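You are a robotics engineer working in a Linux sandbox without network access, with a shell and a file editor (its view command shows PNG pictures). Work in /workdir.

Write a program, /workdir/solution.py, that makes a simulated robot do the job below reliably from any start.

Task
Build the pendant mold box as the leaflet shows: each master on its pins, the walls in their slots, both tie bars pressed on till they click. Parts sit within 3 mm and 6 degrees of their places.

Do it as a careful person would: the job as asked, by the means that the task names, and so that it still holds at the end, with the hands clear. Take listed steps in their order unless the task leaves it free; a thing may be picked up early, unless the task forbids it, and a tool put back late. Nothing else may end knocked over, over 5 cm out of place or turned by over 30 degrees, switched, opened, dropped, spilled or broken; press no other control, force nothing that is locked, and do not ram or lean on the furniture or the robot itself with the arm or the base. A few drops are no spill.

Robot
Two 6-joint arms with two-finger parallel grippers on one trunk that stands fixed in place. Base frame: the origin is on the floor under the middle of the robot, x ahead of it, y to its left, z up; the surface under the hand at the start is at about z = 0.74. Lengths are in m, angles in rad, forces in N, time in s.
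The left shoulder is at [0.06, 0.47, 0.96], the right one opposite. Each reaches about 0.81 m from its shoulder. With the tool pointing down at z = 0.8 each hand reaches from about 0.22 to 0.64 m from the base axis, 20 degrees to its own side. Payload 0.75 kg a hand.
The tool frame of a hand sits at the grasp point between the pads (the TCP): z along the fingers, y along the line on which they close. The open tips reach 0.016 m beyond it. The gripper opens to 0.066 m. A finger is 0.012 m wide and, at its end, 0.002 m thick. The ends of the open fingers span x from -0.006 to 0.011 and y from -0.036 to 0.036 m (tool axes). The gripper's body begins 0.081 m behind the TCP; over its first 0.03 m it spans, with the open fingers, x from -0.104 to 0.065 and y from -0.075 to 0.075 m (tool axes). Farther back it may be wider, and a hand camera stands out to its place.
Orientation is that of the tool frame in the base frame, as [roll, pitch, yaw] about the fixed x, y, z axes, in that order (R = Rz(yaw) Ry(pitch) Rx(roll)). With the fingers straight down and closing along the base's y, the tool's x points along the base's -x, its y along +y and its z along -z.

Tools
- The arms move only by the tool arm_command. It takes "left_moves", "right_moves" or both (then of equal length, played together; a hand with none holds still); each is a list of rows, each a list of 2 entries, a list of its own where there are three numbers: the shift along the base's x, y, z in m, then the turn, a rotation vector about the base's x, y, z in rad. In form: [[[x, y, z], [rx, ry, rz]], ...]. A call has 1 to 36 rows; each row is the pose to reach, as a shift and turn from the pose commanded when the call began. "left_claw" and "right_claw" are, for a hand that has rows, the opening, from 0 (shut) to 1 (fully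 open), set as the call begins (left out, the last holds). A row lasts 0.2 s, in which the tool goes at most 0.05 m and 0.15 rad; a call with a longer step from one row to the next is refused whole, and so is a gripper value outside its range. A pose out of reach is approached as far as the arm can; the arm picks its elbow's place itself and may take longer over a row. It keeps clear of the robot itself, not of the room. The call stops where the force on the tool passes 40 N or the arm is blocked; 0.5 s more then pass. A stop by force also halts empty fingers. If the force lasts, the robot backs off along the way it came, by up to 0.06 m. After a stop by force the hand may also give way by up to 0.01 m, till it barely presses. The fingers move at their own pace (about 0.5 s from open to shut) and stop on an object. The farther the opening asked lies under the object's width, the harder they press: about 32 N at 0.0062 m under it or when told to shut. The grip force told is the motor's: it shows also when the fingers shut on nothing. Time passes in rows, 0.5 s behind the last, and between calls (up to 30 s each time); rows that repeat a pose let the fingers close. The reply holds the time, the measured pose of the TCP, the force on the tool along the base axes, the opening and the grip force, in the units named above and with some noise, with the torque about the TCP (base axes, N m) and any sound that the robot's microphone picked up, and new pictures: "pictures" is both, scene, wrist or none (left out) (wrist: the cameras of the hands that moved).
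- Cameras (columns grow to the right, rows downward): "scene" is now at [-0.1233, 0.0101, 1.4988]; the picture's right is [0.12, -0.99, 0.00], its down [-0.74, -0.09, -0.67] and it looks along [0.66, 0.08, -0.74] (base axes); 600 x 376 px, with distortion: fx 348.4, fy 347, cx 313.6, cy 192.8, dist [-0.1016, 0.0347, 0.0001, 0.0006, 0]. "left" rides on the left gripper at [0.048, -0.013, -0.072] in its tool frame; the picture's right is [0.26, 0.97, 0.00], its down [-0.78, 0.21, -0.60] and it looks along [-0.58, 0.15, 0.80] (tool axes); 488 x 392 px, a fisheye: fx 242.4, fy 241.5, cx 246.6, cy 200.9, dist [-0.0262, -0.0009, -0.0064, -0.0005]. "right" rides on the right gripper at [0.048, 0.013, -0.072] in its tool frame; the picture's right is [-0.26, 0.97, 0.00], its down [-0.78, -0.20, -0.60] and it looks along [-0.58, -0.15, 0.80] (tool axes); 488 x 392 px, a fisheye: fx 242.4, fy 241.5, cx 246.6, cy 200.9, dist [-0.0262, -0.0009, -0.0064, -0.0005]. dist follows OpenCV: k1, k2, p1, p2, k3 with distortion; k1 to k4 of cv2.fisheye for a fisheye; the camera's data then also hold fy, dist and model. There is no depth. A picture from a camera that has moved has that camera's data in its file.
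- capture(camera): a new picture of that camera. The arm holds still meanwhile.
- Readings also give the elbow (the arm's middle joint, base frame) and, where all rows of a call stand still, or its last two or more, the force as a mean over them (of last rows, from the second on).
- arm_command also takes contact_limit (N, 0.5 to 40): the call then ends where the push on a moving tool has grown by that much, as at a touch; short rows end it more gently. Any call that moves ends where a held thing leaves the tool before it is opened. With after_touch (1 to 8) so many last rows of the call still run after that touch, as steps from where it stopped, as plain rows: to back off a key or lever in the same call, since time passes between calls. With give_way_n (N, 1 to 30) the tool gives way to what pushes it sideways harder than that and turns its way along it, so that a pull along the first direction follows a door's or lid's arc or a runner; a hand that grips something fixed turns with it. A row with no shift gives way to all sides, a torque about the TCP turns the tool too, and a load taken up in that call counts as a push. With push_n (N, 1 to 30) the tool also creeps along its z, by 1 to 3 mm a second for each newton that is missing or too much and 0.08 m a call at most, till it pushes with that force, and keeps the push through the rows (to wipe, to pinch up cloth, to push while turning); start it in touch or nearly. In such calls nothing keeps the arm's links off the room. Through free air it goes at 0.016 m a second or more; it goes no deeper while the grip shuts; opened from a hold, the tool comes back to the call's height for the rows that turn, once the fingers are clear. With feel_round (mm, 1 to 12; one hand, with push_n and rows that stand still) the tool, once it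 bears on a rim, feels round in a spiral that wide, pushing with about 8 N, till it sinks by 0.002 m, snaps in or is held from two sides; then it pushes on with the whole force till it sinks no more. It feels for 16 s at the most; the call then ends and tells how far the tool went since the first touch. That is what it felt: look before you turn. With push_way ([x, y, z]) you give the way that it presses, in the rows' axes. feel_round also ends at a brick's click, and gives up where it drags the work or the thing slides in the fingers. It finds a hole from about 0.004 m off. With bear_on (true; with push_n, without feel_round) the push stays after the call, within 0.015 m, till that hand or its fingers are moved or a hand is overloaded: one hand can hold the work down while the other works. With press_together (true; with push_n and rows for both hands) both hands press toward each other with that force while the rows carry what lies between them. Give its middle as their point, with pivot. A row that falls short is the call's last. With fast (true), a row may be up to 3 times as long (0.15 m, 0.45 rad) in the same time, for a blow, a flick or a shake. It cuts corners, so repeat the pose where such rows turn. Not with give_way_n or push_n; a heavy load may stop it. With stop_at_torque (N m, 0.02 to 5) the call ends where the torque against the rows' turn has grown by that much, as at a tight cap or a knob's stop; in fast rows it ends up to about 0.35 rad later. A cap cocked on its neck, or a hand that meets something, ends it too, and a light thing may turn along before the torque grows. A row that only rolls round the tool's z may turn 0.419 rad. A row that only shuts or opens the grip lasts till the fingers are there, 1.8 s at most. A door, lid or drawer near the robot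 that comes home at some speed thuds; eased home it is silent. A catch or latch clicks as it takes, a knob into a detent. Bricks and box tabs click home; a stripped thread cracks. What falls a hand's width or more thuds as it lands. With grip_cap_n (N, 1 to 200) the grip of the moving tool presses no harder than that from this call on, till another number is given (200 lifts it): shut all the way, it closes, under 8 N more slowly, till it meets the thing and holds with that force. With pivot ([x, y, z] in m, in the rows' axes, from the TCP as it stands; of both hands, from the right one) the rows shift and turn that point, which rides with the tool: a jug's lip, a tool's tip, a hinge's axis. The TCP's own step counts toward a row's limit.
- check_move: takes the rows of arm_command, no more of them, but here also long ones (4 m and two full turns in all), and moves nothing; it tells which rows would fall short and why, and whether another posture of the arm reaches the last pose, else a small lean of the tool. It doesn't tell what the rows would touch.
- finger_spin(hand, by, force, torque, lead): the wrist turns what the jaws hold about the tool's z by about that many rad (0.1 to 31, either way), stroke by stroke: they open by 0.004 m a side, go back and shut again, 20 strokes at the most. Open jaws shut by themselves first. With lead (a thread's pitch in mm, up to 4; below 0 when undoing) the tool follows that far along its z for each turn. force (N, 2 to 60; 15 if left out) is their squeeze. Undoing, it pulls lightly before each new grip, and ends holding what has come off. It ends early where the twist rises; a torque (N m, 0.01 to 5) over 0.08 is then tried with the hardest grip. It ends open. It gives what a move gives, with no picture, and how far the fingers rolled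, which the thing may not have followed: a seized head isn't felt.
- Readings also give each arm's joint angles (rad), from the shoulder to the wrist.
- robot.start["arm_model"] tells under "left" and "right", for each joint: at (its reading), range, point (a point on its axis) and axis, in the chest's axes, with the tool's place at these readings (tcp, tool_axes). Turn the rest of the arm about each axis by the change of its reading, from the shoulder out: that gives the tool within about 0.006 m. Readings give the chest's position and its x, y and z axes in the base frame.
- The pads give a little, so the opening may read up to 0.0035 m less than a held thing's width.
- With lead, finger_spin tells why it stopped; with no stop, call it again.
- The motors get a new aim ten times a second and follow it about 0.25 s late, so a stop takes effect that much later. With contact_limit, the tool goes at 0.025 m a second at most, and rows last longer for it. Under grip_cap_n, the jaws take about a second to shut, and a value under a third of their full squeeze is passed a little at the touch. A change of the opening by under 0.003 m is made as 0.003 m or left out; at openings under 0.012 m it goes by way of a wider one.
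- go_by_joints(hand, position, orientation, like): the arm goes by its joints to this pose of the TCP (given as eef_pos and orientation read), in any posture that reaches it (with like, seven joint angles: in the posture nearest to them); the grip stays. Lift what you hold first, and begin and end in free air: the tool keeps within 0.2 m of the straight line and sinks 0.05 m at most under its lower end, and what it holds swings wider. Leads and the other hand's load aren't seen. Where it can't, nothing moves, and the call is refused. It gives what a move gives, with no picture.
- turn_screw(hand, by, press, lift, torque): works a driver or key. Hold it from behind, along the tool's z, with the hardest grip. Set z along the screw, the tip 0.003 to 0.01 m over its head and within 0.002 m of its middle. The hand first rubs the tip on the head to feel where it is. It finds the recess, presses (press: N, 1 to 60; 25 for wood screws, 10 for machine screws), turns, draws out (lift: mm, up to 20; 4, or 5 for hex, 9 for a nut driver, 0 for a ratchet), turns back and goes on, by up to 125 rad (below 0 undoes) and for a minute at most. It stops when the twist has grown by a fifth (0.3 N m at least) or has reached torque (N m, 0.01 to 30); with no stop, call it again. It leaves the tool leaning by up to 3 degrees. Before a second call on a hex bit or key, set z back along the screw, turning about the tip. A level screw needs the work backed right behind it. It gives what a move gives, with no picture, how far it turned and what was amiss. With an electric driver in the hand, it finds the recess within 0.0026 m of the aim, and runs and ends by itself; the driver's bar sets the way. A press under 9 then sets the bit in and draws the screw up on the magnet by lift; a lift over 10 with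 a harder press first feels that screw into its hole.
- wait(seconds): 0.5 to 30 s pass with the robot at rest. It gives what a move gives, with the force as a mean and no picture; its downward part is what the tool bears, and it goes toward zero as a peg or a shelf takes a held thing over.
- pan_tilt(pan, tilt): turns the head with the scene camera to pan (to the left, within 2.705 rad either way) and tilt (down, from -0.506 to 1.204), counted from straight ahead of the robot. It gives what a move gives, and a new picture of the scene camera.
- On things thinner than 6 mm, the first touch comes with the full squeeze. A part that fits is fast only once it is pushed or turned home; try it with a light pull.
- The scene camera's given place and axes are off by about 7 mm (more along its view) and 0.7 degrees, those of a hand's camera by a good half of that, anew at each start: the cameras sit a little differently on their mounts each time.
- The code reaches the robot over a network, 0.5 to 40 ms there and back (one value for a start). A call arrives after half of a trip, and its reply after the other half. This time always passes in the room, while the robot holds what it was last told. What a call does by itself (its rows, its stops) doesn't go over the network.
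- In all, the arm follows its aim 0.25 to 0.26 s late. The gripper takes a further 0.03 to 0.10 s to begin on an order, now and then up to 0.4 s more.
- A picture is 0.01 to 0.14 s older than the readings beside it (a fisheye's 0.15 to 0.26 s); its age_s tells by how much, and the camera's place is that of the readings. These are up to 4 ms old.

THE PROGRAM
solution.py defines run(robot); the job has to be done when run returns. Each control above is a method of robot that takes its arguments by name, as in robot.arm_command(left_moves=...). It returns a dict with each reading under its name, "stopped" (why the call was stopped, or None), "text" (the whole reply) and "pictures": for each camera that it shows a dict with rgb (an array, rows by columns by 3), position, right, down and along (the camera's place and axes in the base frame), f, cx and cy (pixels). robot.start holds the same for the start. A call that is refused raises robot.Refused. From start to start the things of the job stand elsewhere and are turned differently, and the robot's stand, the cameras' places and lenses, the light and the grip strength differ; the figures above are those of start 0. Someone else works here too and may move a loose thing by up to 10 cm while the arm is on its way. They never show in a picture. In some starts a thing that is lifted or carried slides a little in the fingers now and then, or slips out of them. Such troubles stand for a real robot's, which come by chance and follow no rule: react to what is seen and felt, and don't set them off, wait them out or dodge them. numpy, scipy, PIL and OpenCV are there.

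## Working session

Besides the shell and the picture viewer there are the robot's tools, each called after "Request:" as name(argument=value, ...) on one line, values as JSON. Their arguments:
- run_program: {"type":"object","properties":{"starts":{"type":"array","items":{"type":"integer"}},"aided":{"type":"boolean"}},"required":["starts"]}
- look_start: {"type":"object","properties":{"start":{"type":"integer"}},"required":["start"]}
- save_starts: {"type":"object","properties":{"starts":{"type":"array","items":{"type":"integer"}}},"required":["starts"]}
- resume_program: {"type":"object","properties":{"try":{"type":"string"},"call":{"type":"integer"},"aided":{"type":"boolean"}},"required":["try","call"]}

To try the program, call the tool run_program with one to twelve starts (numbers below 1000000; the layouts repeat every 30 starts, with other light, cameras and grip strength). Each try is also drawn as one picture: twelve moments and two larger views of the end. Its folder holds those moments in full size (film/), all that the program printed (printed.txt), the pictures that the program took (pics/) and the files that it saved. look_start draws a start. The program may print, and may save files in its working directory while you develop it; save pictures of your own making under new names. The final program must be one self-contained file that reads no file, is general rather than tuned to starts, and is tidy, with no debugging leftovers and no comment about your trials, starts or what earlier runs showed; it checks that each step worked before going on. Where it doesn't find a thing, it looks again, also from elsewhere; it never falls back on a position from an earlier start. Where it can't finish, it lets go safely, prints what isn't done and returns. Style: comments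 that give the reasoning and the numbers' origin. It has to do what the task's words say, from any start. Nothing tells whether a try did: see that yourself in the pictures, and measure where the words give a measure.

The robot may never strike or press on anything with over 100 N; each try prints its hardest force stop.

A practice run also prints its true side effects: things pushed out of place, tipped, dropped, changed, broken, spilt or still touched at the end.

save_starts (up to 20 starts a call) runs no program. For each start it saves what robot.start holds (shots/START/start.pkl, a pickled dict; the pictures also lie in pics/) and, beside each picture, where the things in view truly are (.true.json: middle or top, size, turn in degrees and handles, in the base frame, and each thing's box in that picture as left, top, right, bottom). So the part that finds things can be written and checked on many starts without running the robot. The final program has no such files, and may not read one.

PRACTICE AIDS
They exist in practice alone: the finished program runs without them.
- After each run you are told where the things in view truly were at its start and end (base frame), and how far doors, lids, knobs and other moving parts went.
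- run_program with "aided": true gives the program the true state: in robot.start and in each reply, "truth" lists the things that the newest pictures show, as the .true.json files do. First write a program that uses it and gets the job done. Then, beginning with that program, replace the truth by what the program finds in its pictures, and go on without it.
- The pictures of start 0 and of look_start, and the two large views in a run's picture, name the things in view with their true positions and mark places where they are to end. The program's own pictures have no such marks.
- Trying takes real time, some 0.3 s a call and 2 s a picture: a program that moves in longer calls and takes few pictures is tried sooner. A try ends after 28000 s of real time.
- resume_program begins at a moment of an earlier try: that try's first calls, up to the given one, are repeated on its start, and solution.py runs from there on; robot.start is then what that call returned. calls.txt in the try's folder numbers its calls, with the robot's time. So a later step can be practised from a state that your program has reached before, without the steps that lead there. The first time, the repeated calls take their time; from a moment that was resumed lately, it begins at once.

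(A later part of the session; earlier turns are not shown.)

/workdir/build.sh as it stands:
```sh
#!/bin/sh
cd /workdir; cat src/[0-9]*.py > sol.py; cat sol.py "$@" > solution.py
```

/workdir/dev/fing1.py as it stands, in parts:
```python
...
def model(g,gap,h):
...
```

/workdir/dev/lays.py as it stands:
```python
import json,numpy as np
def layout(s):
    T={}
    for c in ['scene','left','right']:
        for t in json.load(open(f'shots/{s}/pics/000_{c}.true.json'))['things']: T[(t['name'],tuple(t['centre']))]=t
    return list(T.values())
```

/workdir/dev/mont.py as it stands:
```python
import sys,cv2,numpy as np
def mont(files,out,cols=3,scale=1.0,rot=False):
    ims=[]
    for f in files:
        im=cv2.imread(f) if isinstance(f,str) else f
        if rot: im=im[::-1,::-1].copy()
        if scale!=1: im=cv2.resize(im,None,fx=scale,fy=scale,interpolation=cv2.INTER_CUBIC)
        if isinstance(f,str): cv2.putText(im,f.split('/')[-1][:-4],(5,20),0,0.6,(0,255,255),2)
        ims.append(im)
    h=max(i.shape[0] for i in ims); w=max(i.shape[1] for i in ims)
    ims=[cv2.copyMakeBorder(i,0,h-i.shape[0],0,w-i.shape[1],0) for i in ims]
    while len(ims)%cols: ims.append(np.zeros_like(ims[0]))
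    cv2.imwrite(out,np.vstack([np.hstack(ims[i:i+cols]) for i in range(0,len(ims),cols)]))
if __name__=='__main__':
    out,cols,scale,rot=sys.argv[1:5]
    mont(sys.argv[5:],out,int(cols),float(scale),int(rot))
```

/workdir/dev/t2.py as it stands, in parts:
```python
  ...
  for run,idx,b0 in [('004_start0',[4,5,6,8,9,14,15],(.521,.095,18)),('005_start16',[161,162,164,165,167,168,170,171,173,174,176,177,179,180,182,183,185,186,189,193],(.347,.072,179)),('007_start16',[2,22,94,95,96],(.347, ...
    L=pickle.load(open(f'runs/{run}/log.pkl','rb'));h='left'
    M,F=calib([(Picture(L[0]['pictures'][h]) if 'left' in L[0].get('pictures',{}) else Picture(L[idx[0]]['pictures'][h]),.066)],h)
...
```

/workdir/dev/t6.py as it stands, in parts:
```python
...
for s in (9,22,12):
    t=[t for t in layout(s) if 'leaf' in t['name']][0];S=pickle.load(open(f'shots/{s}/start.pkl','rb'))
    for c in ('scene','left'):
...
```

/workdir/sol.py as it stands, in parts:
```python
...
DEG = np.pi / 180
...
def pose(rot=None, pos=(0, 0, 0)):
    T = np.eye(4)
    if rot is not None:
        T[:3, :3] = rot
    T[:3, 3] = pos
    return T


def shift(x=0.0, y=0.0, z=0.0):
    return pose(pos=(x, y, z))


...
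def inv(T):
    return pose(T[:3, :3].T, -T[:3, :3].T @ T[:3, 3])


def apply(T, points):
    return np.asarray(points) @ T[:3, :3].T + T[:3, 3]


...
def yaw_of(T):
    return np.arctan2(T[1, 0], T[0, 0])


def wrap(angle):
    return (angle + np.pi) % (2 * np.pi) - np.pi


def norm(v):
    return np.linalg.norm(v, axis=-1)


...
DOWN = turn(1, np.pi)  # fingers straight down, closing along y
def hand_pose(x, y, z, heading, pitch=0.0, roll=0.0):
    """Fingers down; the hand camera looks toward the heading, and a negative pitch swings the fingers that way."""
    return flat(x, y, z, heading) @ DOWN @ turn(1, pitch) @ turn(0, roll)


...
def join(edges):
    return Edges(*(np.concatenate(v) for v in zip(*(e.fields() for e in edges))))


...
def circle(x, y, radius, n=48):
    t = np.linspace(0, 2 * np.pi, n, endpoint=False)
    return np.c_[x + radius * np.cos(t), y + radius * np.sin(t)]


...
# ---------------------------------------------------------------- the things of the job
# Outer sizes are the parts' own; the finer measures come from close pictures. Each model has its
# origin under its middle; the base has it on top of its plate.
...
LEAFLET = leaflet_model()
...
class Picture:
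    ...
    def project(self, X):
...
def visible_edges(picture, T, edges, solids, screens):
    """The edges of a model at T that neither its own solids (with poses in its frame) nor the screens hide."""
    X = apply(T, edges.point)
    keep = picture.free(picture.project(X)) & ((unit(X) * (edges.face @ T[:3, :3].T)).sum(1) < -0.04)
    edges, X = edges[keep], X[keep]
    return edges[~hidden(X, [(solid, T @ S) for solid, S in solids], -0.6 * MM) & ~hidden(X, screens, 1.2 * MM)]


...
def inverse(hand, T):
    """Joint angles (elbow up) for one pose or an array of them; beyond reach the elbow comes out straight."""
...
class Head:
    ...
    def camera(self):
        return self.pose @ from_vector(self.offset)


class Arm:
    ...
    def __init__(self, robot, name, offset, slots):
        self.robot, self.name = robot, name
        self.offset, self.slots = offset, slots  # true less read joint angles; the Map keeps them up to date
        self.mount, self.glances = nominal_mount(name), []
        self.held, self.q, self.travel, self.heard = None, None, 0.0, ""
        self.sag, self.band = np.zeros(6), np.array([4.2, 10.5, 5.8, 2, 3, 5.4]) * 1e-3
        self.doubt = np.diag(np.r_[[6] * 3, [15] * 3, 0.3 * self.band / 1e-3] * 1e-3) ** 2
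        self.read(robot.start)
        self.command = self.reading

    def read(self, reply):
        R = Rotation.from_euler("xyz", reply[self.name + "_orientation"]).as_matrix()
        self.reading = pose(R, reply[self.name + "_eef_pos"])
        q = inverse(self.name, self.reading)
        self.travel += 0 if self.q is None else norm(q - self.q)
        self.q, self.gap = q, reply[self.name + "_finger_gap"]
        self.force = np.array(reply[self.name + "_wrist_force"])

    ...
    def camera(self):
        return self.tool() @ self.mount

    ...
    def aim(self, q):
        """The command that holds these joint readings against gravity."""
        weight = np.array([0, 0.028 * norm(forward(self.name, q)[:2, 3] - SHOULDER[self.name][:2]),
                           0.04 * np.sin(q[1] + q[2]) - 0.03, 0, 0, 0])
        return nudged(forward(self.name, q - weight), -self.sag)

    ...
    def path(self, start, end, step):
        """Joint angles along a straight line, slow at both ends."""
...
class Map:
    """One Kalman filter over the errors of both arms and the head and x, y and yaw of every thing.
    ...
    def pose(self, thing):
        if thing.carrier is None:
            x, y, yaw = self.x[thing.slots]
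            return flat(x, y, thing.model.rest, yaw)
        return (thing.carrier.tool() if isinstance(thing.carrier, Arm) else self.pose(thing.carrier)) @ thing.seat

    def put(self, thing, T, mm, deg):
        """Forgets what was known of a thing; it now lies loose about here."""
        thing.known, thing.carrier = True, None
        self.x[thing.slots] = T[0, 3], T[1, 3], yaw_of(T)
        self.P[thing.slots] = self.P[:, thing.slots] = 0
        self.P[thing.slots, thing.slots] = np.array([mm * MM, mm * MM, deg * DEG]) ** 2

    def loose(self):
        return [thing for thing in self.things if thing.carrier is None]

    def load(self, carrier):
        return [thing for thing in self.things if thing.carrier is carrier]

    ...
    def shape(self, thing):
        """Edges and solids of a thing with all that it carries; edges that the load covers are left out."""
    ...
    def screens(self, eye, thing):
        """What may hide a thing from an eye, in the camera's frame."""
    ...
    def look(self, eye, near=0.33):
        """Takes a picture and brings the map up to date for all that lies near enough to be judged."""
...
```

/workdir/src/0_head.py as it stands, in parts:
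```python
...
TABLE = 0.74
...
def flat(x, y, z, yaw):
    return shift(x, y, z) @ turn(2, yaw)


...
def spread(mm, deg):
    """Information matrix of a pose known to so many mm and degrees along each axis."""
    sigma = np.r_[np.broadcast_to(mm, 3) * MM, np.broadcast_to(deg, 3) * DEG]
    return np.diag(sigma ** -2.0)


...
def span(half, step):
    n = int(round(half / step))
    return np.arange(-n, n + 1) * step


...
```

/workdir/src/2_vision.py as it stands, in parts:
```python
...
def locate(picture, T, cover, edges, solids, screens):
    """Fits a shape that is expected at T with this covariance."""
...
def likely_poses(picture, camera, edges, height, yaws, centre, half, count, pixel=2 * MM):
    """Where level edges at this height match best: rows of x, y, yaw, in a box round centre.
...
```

Request:
run_program(starts=[32,35,40,47,49,37])

```text
start 32: the program ran to its end; ended at 39 s after 22 calls; force stops 0; side effects: none; picture: runs/012_start32/film.png
truly, at the start (base frame, m): mold box base middle [0.56, 0.074, 0.776], turned 124.0 degrees; heart master middle [0.316, -0.055, 0.746], turned -86.0 degrees; flower master middle [0.292, -0.256, 0.746], turned -107.0 degrees; teardrop master middle [0.343, 0.142, 0.746], turned -54.0 degrees; disc master middle [0.582, -0.093, 0.746], turned 144.0 degrees; long mold wall middle [0.462, 0.291, 0.77], turned -73.0 degrees; short mold wall middle [0.51, 0.305, 0.77], turned -73.0 degrees; long mold wall middle [0.558, 0.32, 0.77], turned -73.0 degrees; short mold wall middle [0.606, 0.334, 0.77], turned -73.0 degrees; tie bar middle [0.468, -0.168, 0.747], turned -8.0 degrees; tie bar middle [0.64, -0.209, 0.747], turned 6.0 degrees; wall rack middle [0.534, 0.312, 0.749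], turned -73.0 degrees
truly, at the end (base frame, m): mold box base middle [0.56, 0.074, 0.776], turned 124.0 degrees; heart master middle [0.316, -0.055, 0.746], turned -86.0 degrees; flower master middle [0.292, -0.256, 0.746], turned -107.0 degrees; teardrop master middle [0.343, 0.142, 0.746], turned -54.0 degrees; disc master middle [0.582, -0.093, 0.746], turned 144.0 degrees; long mold wall middle [0.462, 0.291, 0.77], turned -73.0 degrees; short mold wall middle [0.51, 0.305, 0.77], turned -73.0 degrees; long mold wall middle [0.558, 0.32, 0.77], turned -73.0 degrees; short mold wall middle [0.606, 0.334, 0.77], turned -73.0 degrees; tie bar middle [0.468, -0.168, 0.747], turned -8.0 degrees; tie bar middle [0.64, -0.209, 0.747], turned 6.0 degrees; wall rack middle [0.534, 0.312, 0.749], turned -73.0 degrees
left [3.3 1.1 0.6] [  1.1   1.    7.5 -13.4 -14.6   2.5] [4.8 9.5 6.8 2.  2.8 5. ]
left [1.7 2.7 1.3] [  0.5  -0.1   5.6 -10.1 -10.9   0.7] [5.2 9.6 7.  1.9 2.5 4.4]
right [2.5 0.9 0.9] [  1.8   1.2   7.5  13.8 -15.1  -2.6] [4.5 8.  6.4 2.  3.2 5.2]
right [1.5 1.6 1.1] [  1.9   0.3   6.7  12.2 -12.7   2.3] [4.1 8.  6.7 2.  2.9 4. ]

start 35: the program ran to its end; ended at 40 s after 22 calls; force stops 0; side effects: none; picture: runs/012_start35/film.png
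truly, at the start (base frame, m): mold box base middle [0.468, -0.007, 0.776], turned -69.0 degrees; heart master middle [0.277, 0.046, 0.746], turned -103.0 degrees; flower master middle [0.289, -0.036, 0.745], turned 64.0 degrees; teardrop master middle [0.22, -0.297, 0.746], turned -135.0 degrees; disc master middle [0.221, -0.026, 0.746], turned 131.0 degrees; long mold wall middle [0.23, 0.219, 0.77], turned -103.0 degrees; short mold wall middle [0.279, 0.208, 0.77], turned -103.0 degrees; long mold wall middle [0.328, 0.197, 0.77], turned -103.0 degrees; short mold wall middle [0.377, 0.186, 0.77], turned -103.0 degrees; tie bar middle [0.329, -0.239, 0.747], turned 40.0 degrees; tie bar middle [0.501, -0.242, 0.747], turned -54.0 degrees; wall rack middle [0.303, 0.202, 0.749], turned -103.0 degrees; pendant mold box leaflet middle [0.751, -0.005, 0.873], turned -83.0 degrees
truly, at the end (base frame, m): mold box base middle [0.468, -0.007, 0.776], turned -69.0 degrees; heart master middle [0.277, 0.046, 0.746], turned -103.0 degrees; flower master middle [0.289, -0.036, 0.745], turned 64.0 degrees; teardrop master middle [0.22, -0.297, 0.746], turned -135.0 degrees; disc master middle [0.221, -0.026, 0.746], turned 131.0 degrees; long mold wall middle [0.23, 0.219, 0.77], turned -103.0 degrees; short mold wall middle [0.279, 0.208, 0.77], turned -103.0 degrees; long mold wall middle [0.328, 0.197, 0.77], turned -103.0 degrees; short mold wall middle [0.377, 0.186, 0.77], turned -103.0 degrees; tie bar middle [0.329, -0.239, 0.747], turned 40.0 degrees; tie bar middle [0.501, -0.242, 0.747], turned -54.0 degrees; wall rack middle [0.303, 0.202, 0.749], turned -103.0 degrees
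left [2.6 1.7 1.9] [ -1.4  -0.    7.  -14.2 -12.    0.5] [ 4.7 10.1  5.2  1.9  2.8  6. ]
left [1.2 1.2 0.4] [ -1.6   0.1   6.  -13.6  -8.8  -1.9] [ 4.2 10.   5.4  1.9  2.5  5.7]
right [3.7 2.4 0.8] [  0.2   1.    7.1  14.8 -16.5   2.3] [4.6 7.3 7.1 2.  3.2 5. ]
right [1.2 2.4 2.8] [  0.4   1.2   6.5  11.2 -12.6   2.8] [4.2 7.6 7.5 1.9 2.3 4.9]

start 40: the program ran to its end; ended at 40 s after 22 calls; force stops 0; side effects: none; picture: runs/012_start40/film.png
truly, at the start (base frame, m): mold box base middle [0.469, -0.059, 0.776], turned 33.0 degrees; heart master middle [0.196, -0.318, 0.746], turned -75.0 degrees; flower master middle [0.292, 0.05, 0.745], turned 164.0 degrees; teardrop master middle [0.239, -0.121, 0.746], turned -145.0 degrees; disc master middle [0.23, 0.009, 0.746], turned 162.0 degrees; long mold wall middle [0.244, 0.202, 0.77], turned -108.0 degrees; short mold wall middle [0.291, 0.186, 0.77], turned -108.0 degrees; long mold wall middle [0.339, 0.171, 0.77], turned -108.0 degrees; short mold wall middle [0.386, 0.155, 0.77], turned -108.0 degrees; tie bar middle [0.344, -0.267, 0.747], turned -118.0 degrees; tie bar middle [0.504, -0.253, 0.747], turned -41.0 degrees; wall rack middle [0.315, 0.178, 0.749], turned -108.0 degrees; pendant mold box leaflet middle [0.748, 0.027, 0.873], turned -85.0 degrees
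truly, at the end (base frame, m): mold box base middle [0.469, -0.059, 0.776], turned 33.0 degrees; heart master middle [0.196, -0.318, 0.746], turned -75.0 degrees; flower master middle [0.292, 0.05, 0.745], turned 164.0 degrees; teardrop master middle [0.239, -0.121, 0.746], turned -145.0 degrees; disc master middle [0.23, 0.009, 0.746], turned 162.0 degrees; long mold wall middle [0.244, 0.202, 0.77], turned -108.0 degrees; short mold wall middle [0.291, 0.186, 0.77], turned -108.0 degrees; long mold wall middle [0.339, 0.171, 0.77], turned -108.0 degrees; short mold wall middle [0.386, 0.155, 0.77], turned -108.0 degrees; tie bar middle [0.344, -0.267, 0.747], turned -118.0 degrees; tie bar middle [0.504, -0.253, 0.747], turned -41.0 degrees; wall rack middle [0.315, 0.178, 0.749], turned -108.0 degrees
left [2.9 1.4 1. ] [  0.9  -0.3   7.6  -9.6 -18.1   0.5] [4.6 8.6 6.9 1.9 2.6 4.9]
left [1.8 1.6 0.8] [ -0.2  -1.2   7.6  -7.5 -14.6  -1.2] [5.1 9.4 6.9 1.9 2.6 5. ]
right [2.8 0.5 0.7] [ -0.7  -0.4   7.6  15.7 -10.4  -0. ] [4.7 9.2 6.5 1.9 2.8 4.9]
right [1.7 1.7 1.2] [-0.5 -0.3  7.3 15.7 -9.   4. ] [4.6 8.4 6.6 1.9 2.7 4.6]

start 47: the program ran to its end; ended at 40 s after 22 calls; force stops 0; side effects: none; picture: runs/012_start47/film.png
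truly, at the start (base frame, m): mold box base middle [0.507, 0.021, 0.776], turned -143.0 degrees; heart master middle [0.368, -0.234, 0.746], turned -94.0 degrees; flower master middle [0.569, -0.143, 0.746], turned -85.0 degrees; teardrop master middle [0.64, -0.172, 0.746], turned -44.0 degrees; disc master middle [0.31, -0.217, 0.746], turned 149.0 degrees; long mold wall middle [0.305, 0.204, 0.77], turned -74.0 degrees; short mold wall middle [0.353, 0.218, 0.77], turned -74.0 degrees; long mold wall middle [0.401, 0.231, 0.77], turned -74.0 degrees; short mold wall middle [0.449, 0.245, 0.77], turned -74.0 degrees; tie bar middle [0.266, 0.05, 0.747], turned 148.0 degrees; tie bar middle [0.595, -0.276, 0.747], turned 93.0 degrees; wall rack middle [0.377, 0.224, 0.749], turned -74.0 degrees
truly, at the end (base frame, m): mold box base middle [0.507, 0.021, 0.776], turned -143.0 degrees; heart master middle [0.368, -0.234, 0.746], turned -94.0 degrees; flower master middle [0.569, -0.143, 0.746], turned -85.0 degrees; teardrop master middle [0.64, -0.172, 0.746], turned -44.0 degrees; disc master middle [0.31, -0.217, 0.746], turned 149.0 degrees; long mold wall middle [0.305, 0.204, 0.77], turned -74.0 degrees; short mold wall middle [0.353, 0.218, 0.77], turned -74.0 degrees; long mold wall middle [0.401, 0.231, 0.77], turned -74.0 degrees; short mold wall middle [0.449, 0.245, 0.77], turned -74.0 degrees; tie bar middle [0.266, 0.05, 0.747], turned 148.0 degrees; tie bar middle [0.595, -0.276, 0.747], turned 93.0 degrees; wall rack middle [0.377, 0.224, 0.749], turned -74.0 degrees
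left [3.6 2.3 1.5] [  0.9  -0.5   8.2 -16.1 -14.8  -0.1] [4.8 8.3 6.6 2.  3.3 5.3]
left [3.1 2.3 2.1] [  1.6  -2.2   7.3 -15.8 -10.1  -1.3] [5.6 9.2 6.3 2.  3.4 5.1]
right [4.7 2.5 1. ] [ -0.1   0.6   6.8  15.6 -13.3   0.6] [4.3 7.8 7.2 1.9 2.6 5.7]
right [2.7 2.1 2. ] [  1.9   0.9   7.1  19.2 -13.2   2.5] [3.9 8.8 8.  1.9 2.4 5.5]

start 49: the program ran to its end; ended at 39 s after 22 calls; force stops 0; side effects: none; picture: runs/012_start49/film.png
truly, at the start (base frame, m): mold box base middle [0.482, -0.061, 0.776], turned 130.0 degrees; heart master middle [0.313, -0.11, 0.746], turned 0.0 degrees; flower master middle [0.262, -0.312, 0.745], turned -154.0 degrees; teardrop master middle [0.483, -0.33, 0.746], turned -17.0 degrees; disc master middle [0.262, -0.017, 0.746], turned -6.0 degrees; long mold wall middle [0.276, 0.156, 0.77], turned -85.0 degrees; short mold wall middle [0.326, 0.16, 0.77], turned -85.0 degrees; long mold wall middle [0.376, 0.164, 0.77], turned -85.0 degrees; short mold wall middle [0.426, 0.168, 0.77], turned -85.0 degrees; tie bar middle [0.337, -0.338, 0.747], turned -174.0 degrees; tie bar middle [0.587, -0.332, 0.747], turned 8.0 degrees; wall rack middle [0.351, 0.162, 0.749], turned -85.0 degrees
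truly, at the end (base frame, m): mold box base middle [0.482, -0.061, 0.776], turned 130.0 degrees; heart master middle [0.313, -0.11, 0.746], turned 0.0 degrees; flower master middle [0.262, -0.312, 0.745], turned -154.0 degrees; teardrop master middle [0.483, -0.33, 0.746], turned -17.0 degrees; disc master middle [0.262, -0.017, 0.746], turned -6.0 degrees; long mold wall middle [0.276, 0.156, 0.77], turned -85.0 degrees; short mold wall middle [0.326, 0.16, 0.77], turned -85.0 degrees; long mold wall middle [0.376, 0.164, 0.77], turned -85.0 degrees; short mold wall middle [0.426, 0.168, 0.77], turned -85.0 degrees; tie bar middle [0.337, -0.338, 0.747], turned -174.0 degrees; tie bar middle [0.587, -0.332, 0.747], turned 8.0 degrees; wall rack middle [0.351, 0.162, 0.749], turned -85.0 degrees
left [3.9 0.9 0.7] [  0.3   0.6   8.6 -17.8 -14.4   3. ] [3.6 8.2 6.6 2.  3.2 5.5]
left [1.7 1.5 0.8] [ -0.3   0.6   8.2 -16.5  -9.6  -1.4] [3.6 7.7 6.8 2.  2.9 4.3]
right [4.2 2.4 0.9] [  1.5  -0.5   5.1   3.9 -17.    3. ] [4.4 9.5 7.4 1.9 2.9 5.6]
right [2.1 2.7 2.1] [  1.6   0.2   5.6   6.7 -14.7   2.8] [4.9 9.2 8.  2.1 2.3 4.7]

start 37: the program ran to its end; ended at 39 s after 22 calls; force stops 0; side effects: none; picture: runs/012_start37/film.png
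truly, at the start (base frame, m): mold box base middle [0.606, 0.156, 0.776], turned -81.0 degrees; heart master middle [0.459, 0.171, 0.746], turned 122.0 degrees; flower master middle [0.325, -0.075, 0.746], turned -169.0 degrees; teardrop master middle [0.342, 0.065, 0.746], turned -173.0 degrees; disc master middle [0.406, 0.073, 0.746], turned 87.0 degrees; long mold wall middle [0.336, 0.389, 0.77], turned -94.0 degrees; short mold wall middle [0.386, 0.386, 0.77], turned -94.0 degrees; long mold wall middle [0.436, 0.383, 0.77], turned -94.0 degrees; short mold wall middle [0.486, 0.38, 0.77], turned -94.0 degrees; tie bar middle [0.479, -0.114, 0.747], turned -161.0 degrees; tie bar middle [0.603, -0.063, 0.747], turned -133.0 degrees; wall rack middle [0.411, 0.385, 0.749], turned -94.0 degrees
truly, at the end (base frame, m): mold box base middle [0.606, 0.156, 0.776], turned -81.0 degrees; heart master middle [0.459, 0.171, 0.746], turned 122.0 degrees; flower master middle [0.325, -0.075, 0.746], turned -169.0 degrees; teardrop master middle [0.342, 0.065, 0.746], turned -173.0 degrees; disc master middle [0.406, 0.073, 0.746], turned 87.0 degrees; long mold wall middle [0.336, 0.389, 0.77], turned -94.0 degrees; short mold wall middle [0.386, 0.386, 0.77], turned -94.0 degrees; long mold wall middle [0.436, 0.383, 0.77], turned -94.0 degrees; short mold wall middle [0.486, 0.38, 0.77], turned -94.0 degrees; tie bar middle [0.479, -0.114, 0.747], turned -161.0 degrees; tie bar middle [0.603, -0.063, 0.747], turned -133.0 degrees; wall rack middle [0.411, 0.385, 0.749], turned -94.0 degrees
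left [1.7 1.8 1.5] [  2.7  -1.1   5.7  -0.6 -19.8  -0.2] [4.6 8.2 5.5 2.  3.4 4.8]
left [2.8 1.  0.6] [  1.    0.4   6.1  -2.1 -16.6   0.8] [4.5 8.3 5.6 2.  3.2 4.6]
right [4.2 1.5 0.7] [  1.5  -0.1   8.7  19.5 -13.7   2.3] [4.3 7.1 6.4 2.  3.2 5.5]
right [3.1 2.1 1.8] [  0.2  -0.3   9.9  18.9 -12.8   6. ] [4.  7.3 6.5 1.9 2.9 5.4]
```

```bash
cd /workdir && python - <<'E'
import pickle,numpy as np
o=np.array([[pickle.load(open(f'shots/{s}/start.pkl','rb'))[h+'_orientation'] for h in ('left','right')] for s in range(30)])
print(np.abs(np.abs(o)-[np.pi,0,np.pi]).max((0,1)))
p='src/3_arm.py';s=open(p).read()
s=s.replace('''        self.command = self.reading

    def read''','''        self.command = pose(DOWN[:3, :3], self.aim(self.q)[:3, 3])  # the hands start out pointing down

    def read''')
open(p,'w').write(s)
E
./build.sh; cat > dev/ov.py <<'E'
def overlay(m,view,sc=2):
    P=view.picture;im=cv2.resize(P.rgb[...,::-1],None,fx=sc,fy=sc,interpolation=cv2.INTER_CUBIC)
    things=[t for t in m.loose() if t.known]+([view.eye.held] if view.eye.held else [])
    for t in things:
        e,s=m.shape(t);T=inv(view.eye.camera())@m.pose(t);e=visible_edges(P,T,e,s,m.screens(view.eye,t))
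        for u in P.project(apply(T,e.point)): cv2.circle(im,tuple(int(v) for v in np.round((u*sc+(sc-1)/2)*8)),5,(0,255,0) if t in view.seen else (0,0,255),-1,cv2.LINE_AA,3)
    return im
E
cat > dev/t10.py <<'E'
import sys,pickle,time;sys.path.insert(0,'.');sys.path.insert(0,'dev')
from sol import *
from mont import mont
from lays import layout
exec(open('dev/ov.py').read())
class R:
    def capture(self,camera): return {'pictures':{camera:self.d}}
def report(m,s):
    L=layout(s%30);out=[]
    for t in m.loose():
        key={'leaflet':'leaflet','base':'box base','rack':'rack'}.get(t.model.name,t.model.name)
        c=[l for l in L if l['name'].endswith(key)]
        if not t.known: out.append(t.model.name[:5]+' MISSING');continue
        T=m.pose(t)@shift(y=.0965 if t is m.leaflet else 0)
        if not c: out.append('%s(%.3f %.3f %.0f)'%(t.model.name[:5],T[0,3],T[1,3],yaw_of(T)/DEG));continue
        l=min(c,key=lambda l:norm(T[:2,3]-l['centre'][:2]));n=len(t.model.turns)
        yaw=[v for k,v in l.items() if 'turn' in k or 'yaw' in k][0]
        out.append('%s %.0f %.0f %.0f°'%(t.model.name[:5],*((T[:2,3]-l['centre'][:2])*1000),wrap((yaw_of(T)-yaw*DEG)*n)/n/DEG))
    return ' | '.join(out)
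if __name__=='__main__':
  for run in sys.argv[1:]:
    start,shots=pickle.load(open(f'runs/{run}/log.pkl','rb'));r=R();r.start=start;m=Map(r);ims=[];t0=time.time()
    for a,s in ((m.left,1),(m.right,-1)): a.q=inverse(a.name,hand_pose(.30,s*.44,1.04,0))
    for name,d,q in shots:
        eye={'scene':m.head,'left':m.left,'right':m.right}[name];r.d=d
        if q is not None: q0=eye.q;eye.q=q;eye.travel=1
        v=m.look(eye,.45 if q is not None else 0);ims.append(overlay(m,v))
        if q is not None: eye.q=q0
    print(run,'%.0fs'%(time.time()-t0),report(m,int(run.split('start')[1])))
    mont(ims,f'v/s_{run}.png',3,.6)
E
python dev/t10.py 012_start32 012_start35 012_start40 012_start47 012_start49 012_start37
```

```text
[0.02259265 0.019      0.00859265]
012_start32 6s leafl MISSING | base -3 6 -0° | rack -4 6 -0° | flowe -2 6 -0° | heart -2 6 -0° | disc  -3 6 -2° | teard -3 6 -1° | tie b -4 6 90° | tie b -2 7 90°
012_start35 6s leafl MISSING | base 1 -1 0° | rack -1 -1 0° | flowe -1 -2 0° | heart -1 -1 -0° | disc  -1 -2 1° | teard -1 -4 -2° | tie b 0 -2 -90° | tie b -1 -3 90°
012_start40 9s leafl MISSING | base -10 -15 0° | rack -19 -16 -0° | flowe -8 -15 -1° | heart -14 -17 -1° | disc  -8 -11 -0° | teard -9 -11 1° | tie b -12 -15 -89° | tie b -10 -15 89°
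012_start47 6s leafl MISSING | base 2 -5 -0° | rack 2 -5 -0° | flowe MISSING | heart 2 -7 -0° | disc  262 68 32° | teard 2 -5 -0° | tie b 1 -6 -90° | tie b 4 -6 -89°
012_start49 7s leafl MISSING | base -3 1 1° | rack -5 3 -0° | flowe -1 -1 1° | heart -2 -0 1° | disc  -3 -0 -0° | teard 1 -0 1° | tie b 1 1 -89° | tie b 1 -1 -90°
012_start37 5s leafl MISSING | base -5 4 -0° | rack -6 1 1° | flowe -2 1 1° | heart -4 2 0° | disc  -4 1 -0° | teard -4 1 0° | tie b -3 2 -90° | tie b -317 -251 72°
```

View /workdir/v/s_012_start47.png

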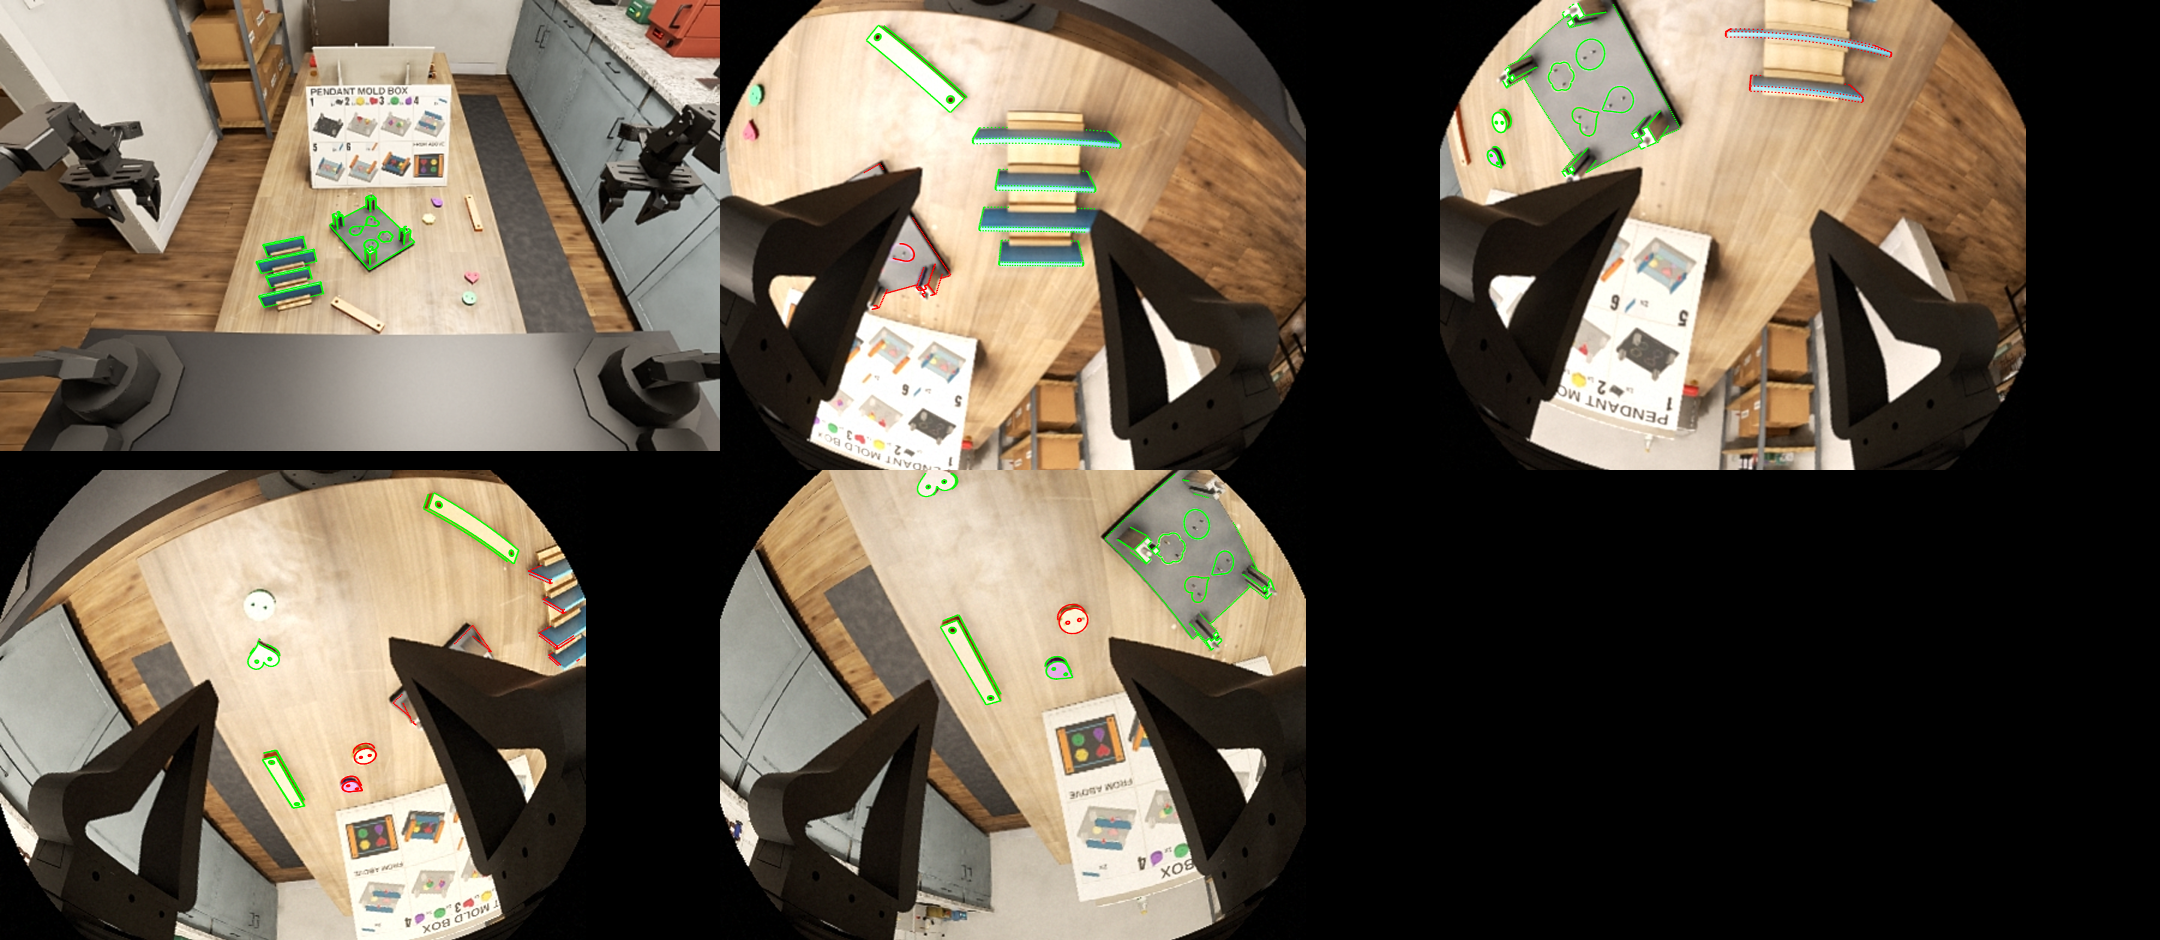

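View /workdir/v/s_012_start37.png

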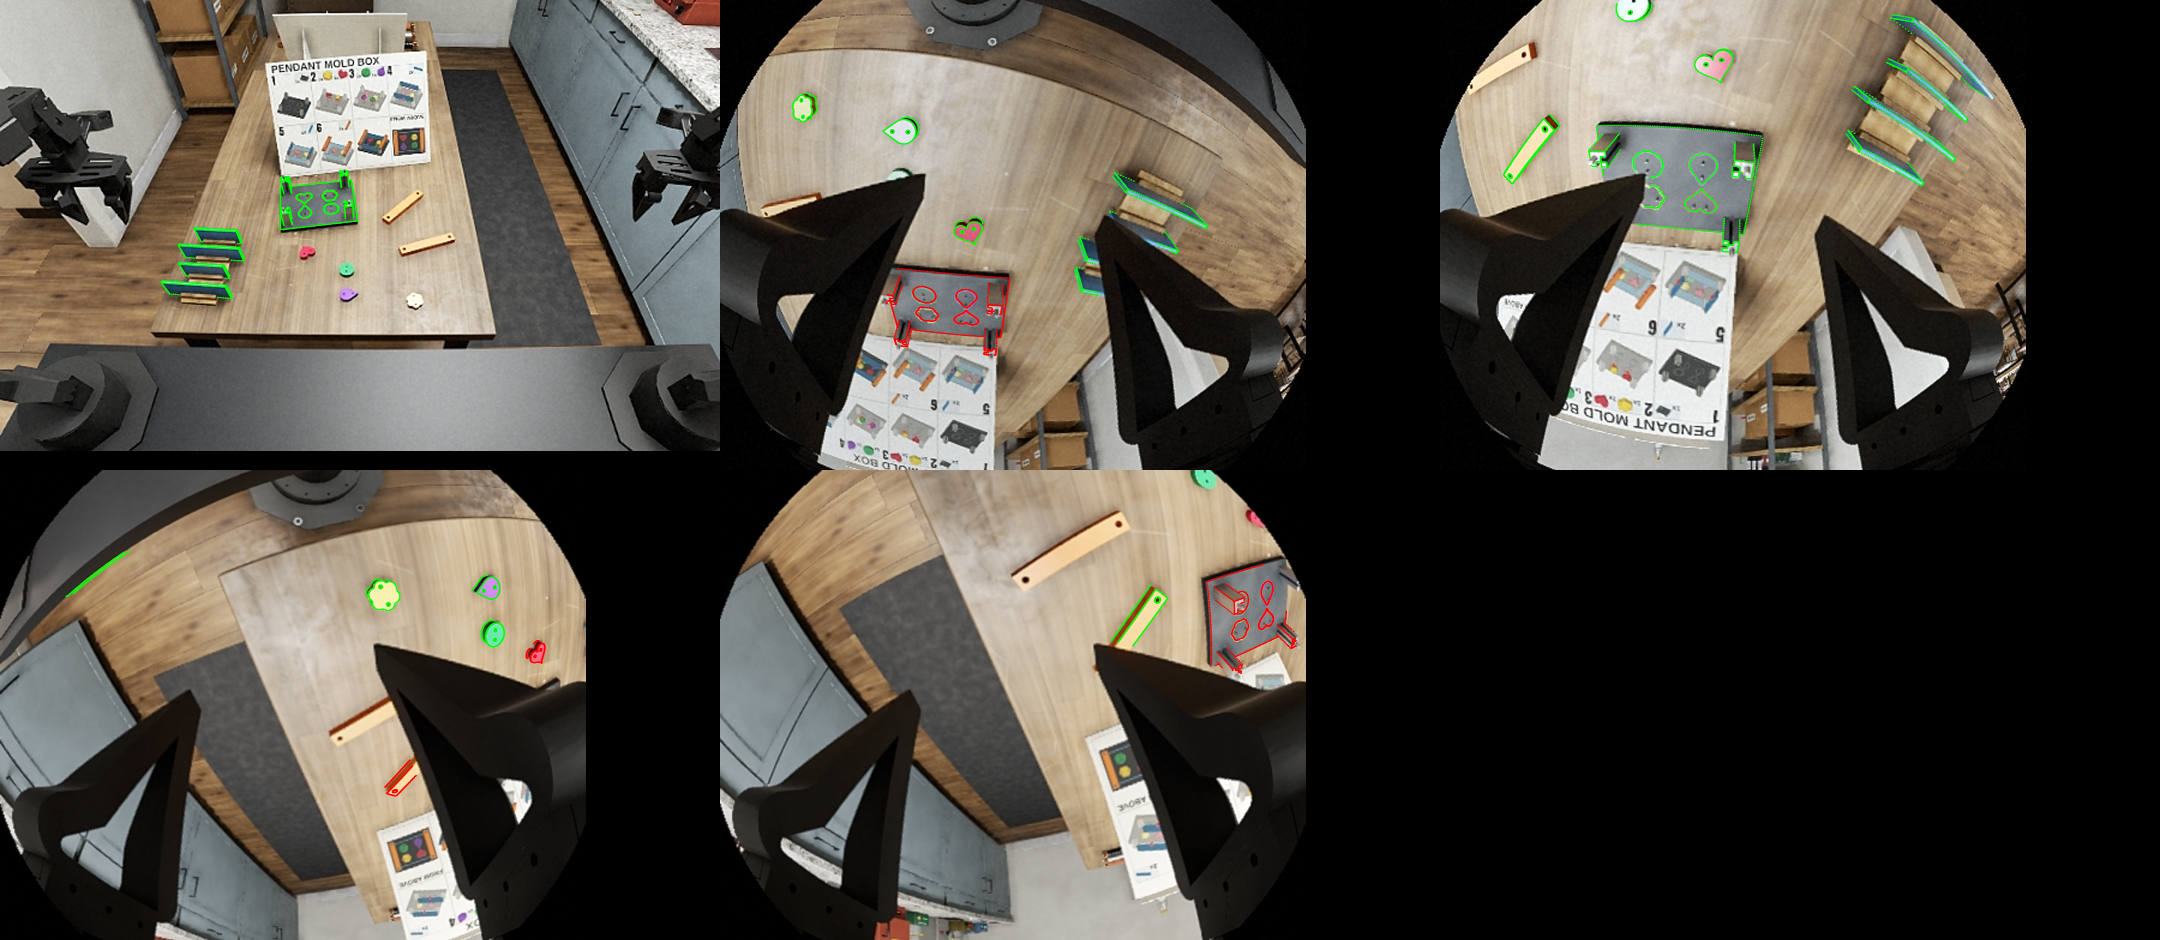

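```bash
cd /workdir && cat > dev/t11.py <<'E'
exec(open('dev/t10.py').read().split("if __name__")[0])
ims=[]
for run,(x,y,a) in (('012_start35',(.751,-.005,-83)),('012_start40',(.748,.027,-85))):
    start,shots=pickle.load(open(f'runs/{run}/log.pkl','rb'));r=R();r.start=start;m=Map(r);r.d=shots[0][1]
    v=m.capture(m.head);T=flat(x,y,TABLE,a*DEG)@shift(y=-.0965);m.put(m.leaflet,T,10,2);print(T[:2,3])
    ims.append(overlay(m,v,4)[60:800,900:1900])
    e=LEAFLET.edges;lv=e[e.point[:,2]<1e-4]
    print(likely_poses(v.picture,m.head.camera(),lv,TABLE,span(30*DEG,1.5*DEG)-np.pi/2,(.65,.03),(.14,.3),12).round(3))
    F=locate(v.picture,inv(m.head.camera())@T,np.linalg.inv(spread([25,3,8],[1.5,1.5,1])),e,[],[]);print(F.share,(m.head.camera()@F.T)[:3,3])
mont(ims,'v/m1.png',2,1)
E
python dev/t11.py
```

```text
[ 0.6552193  -0.01676039]
[]
1.0 [ 0.66350013 -0.01792551  0.74756967]
[0.65186721 0.01858947]
[]
1.0 [0.64941579 0.0105585  0.75611492]
```

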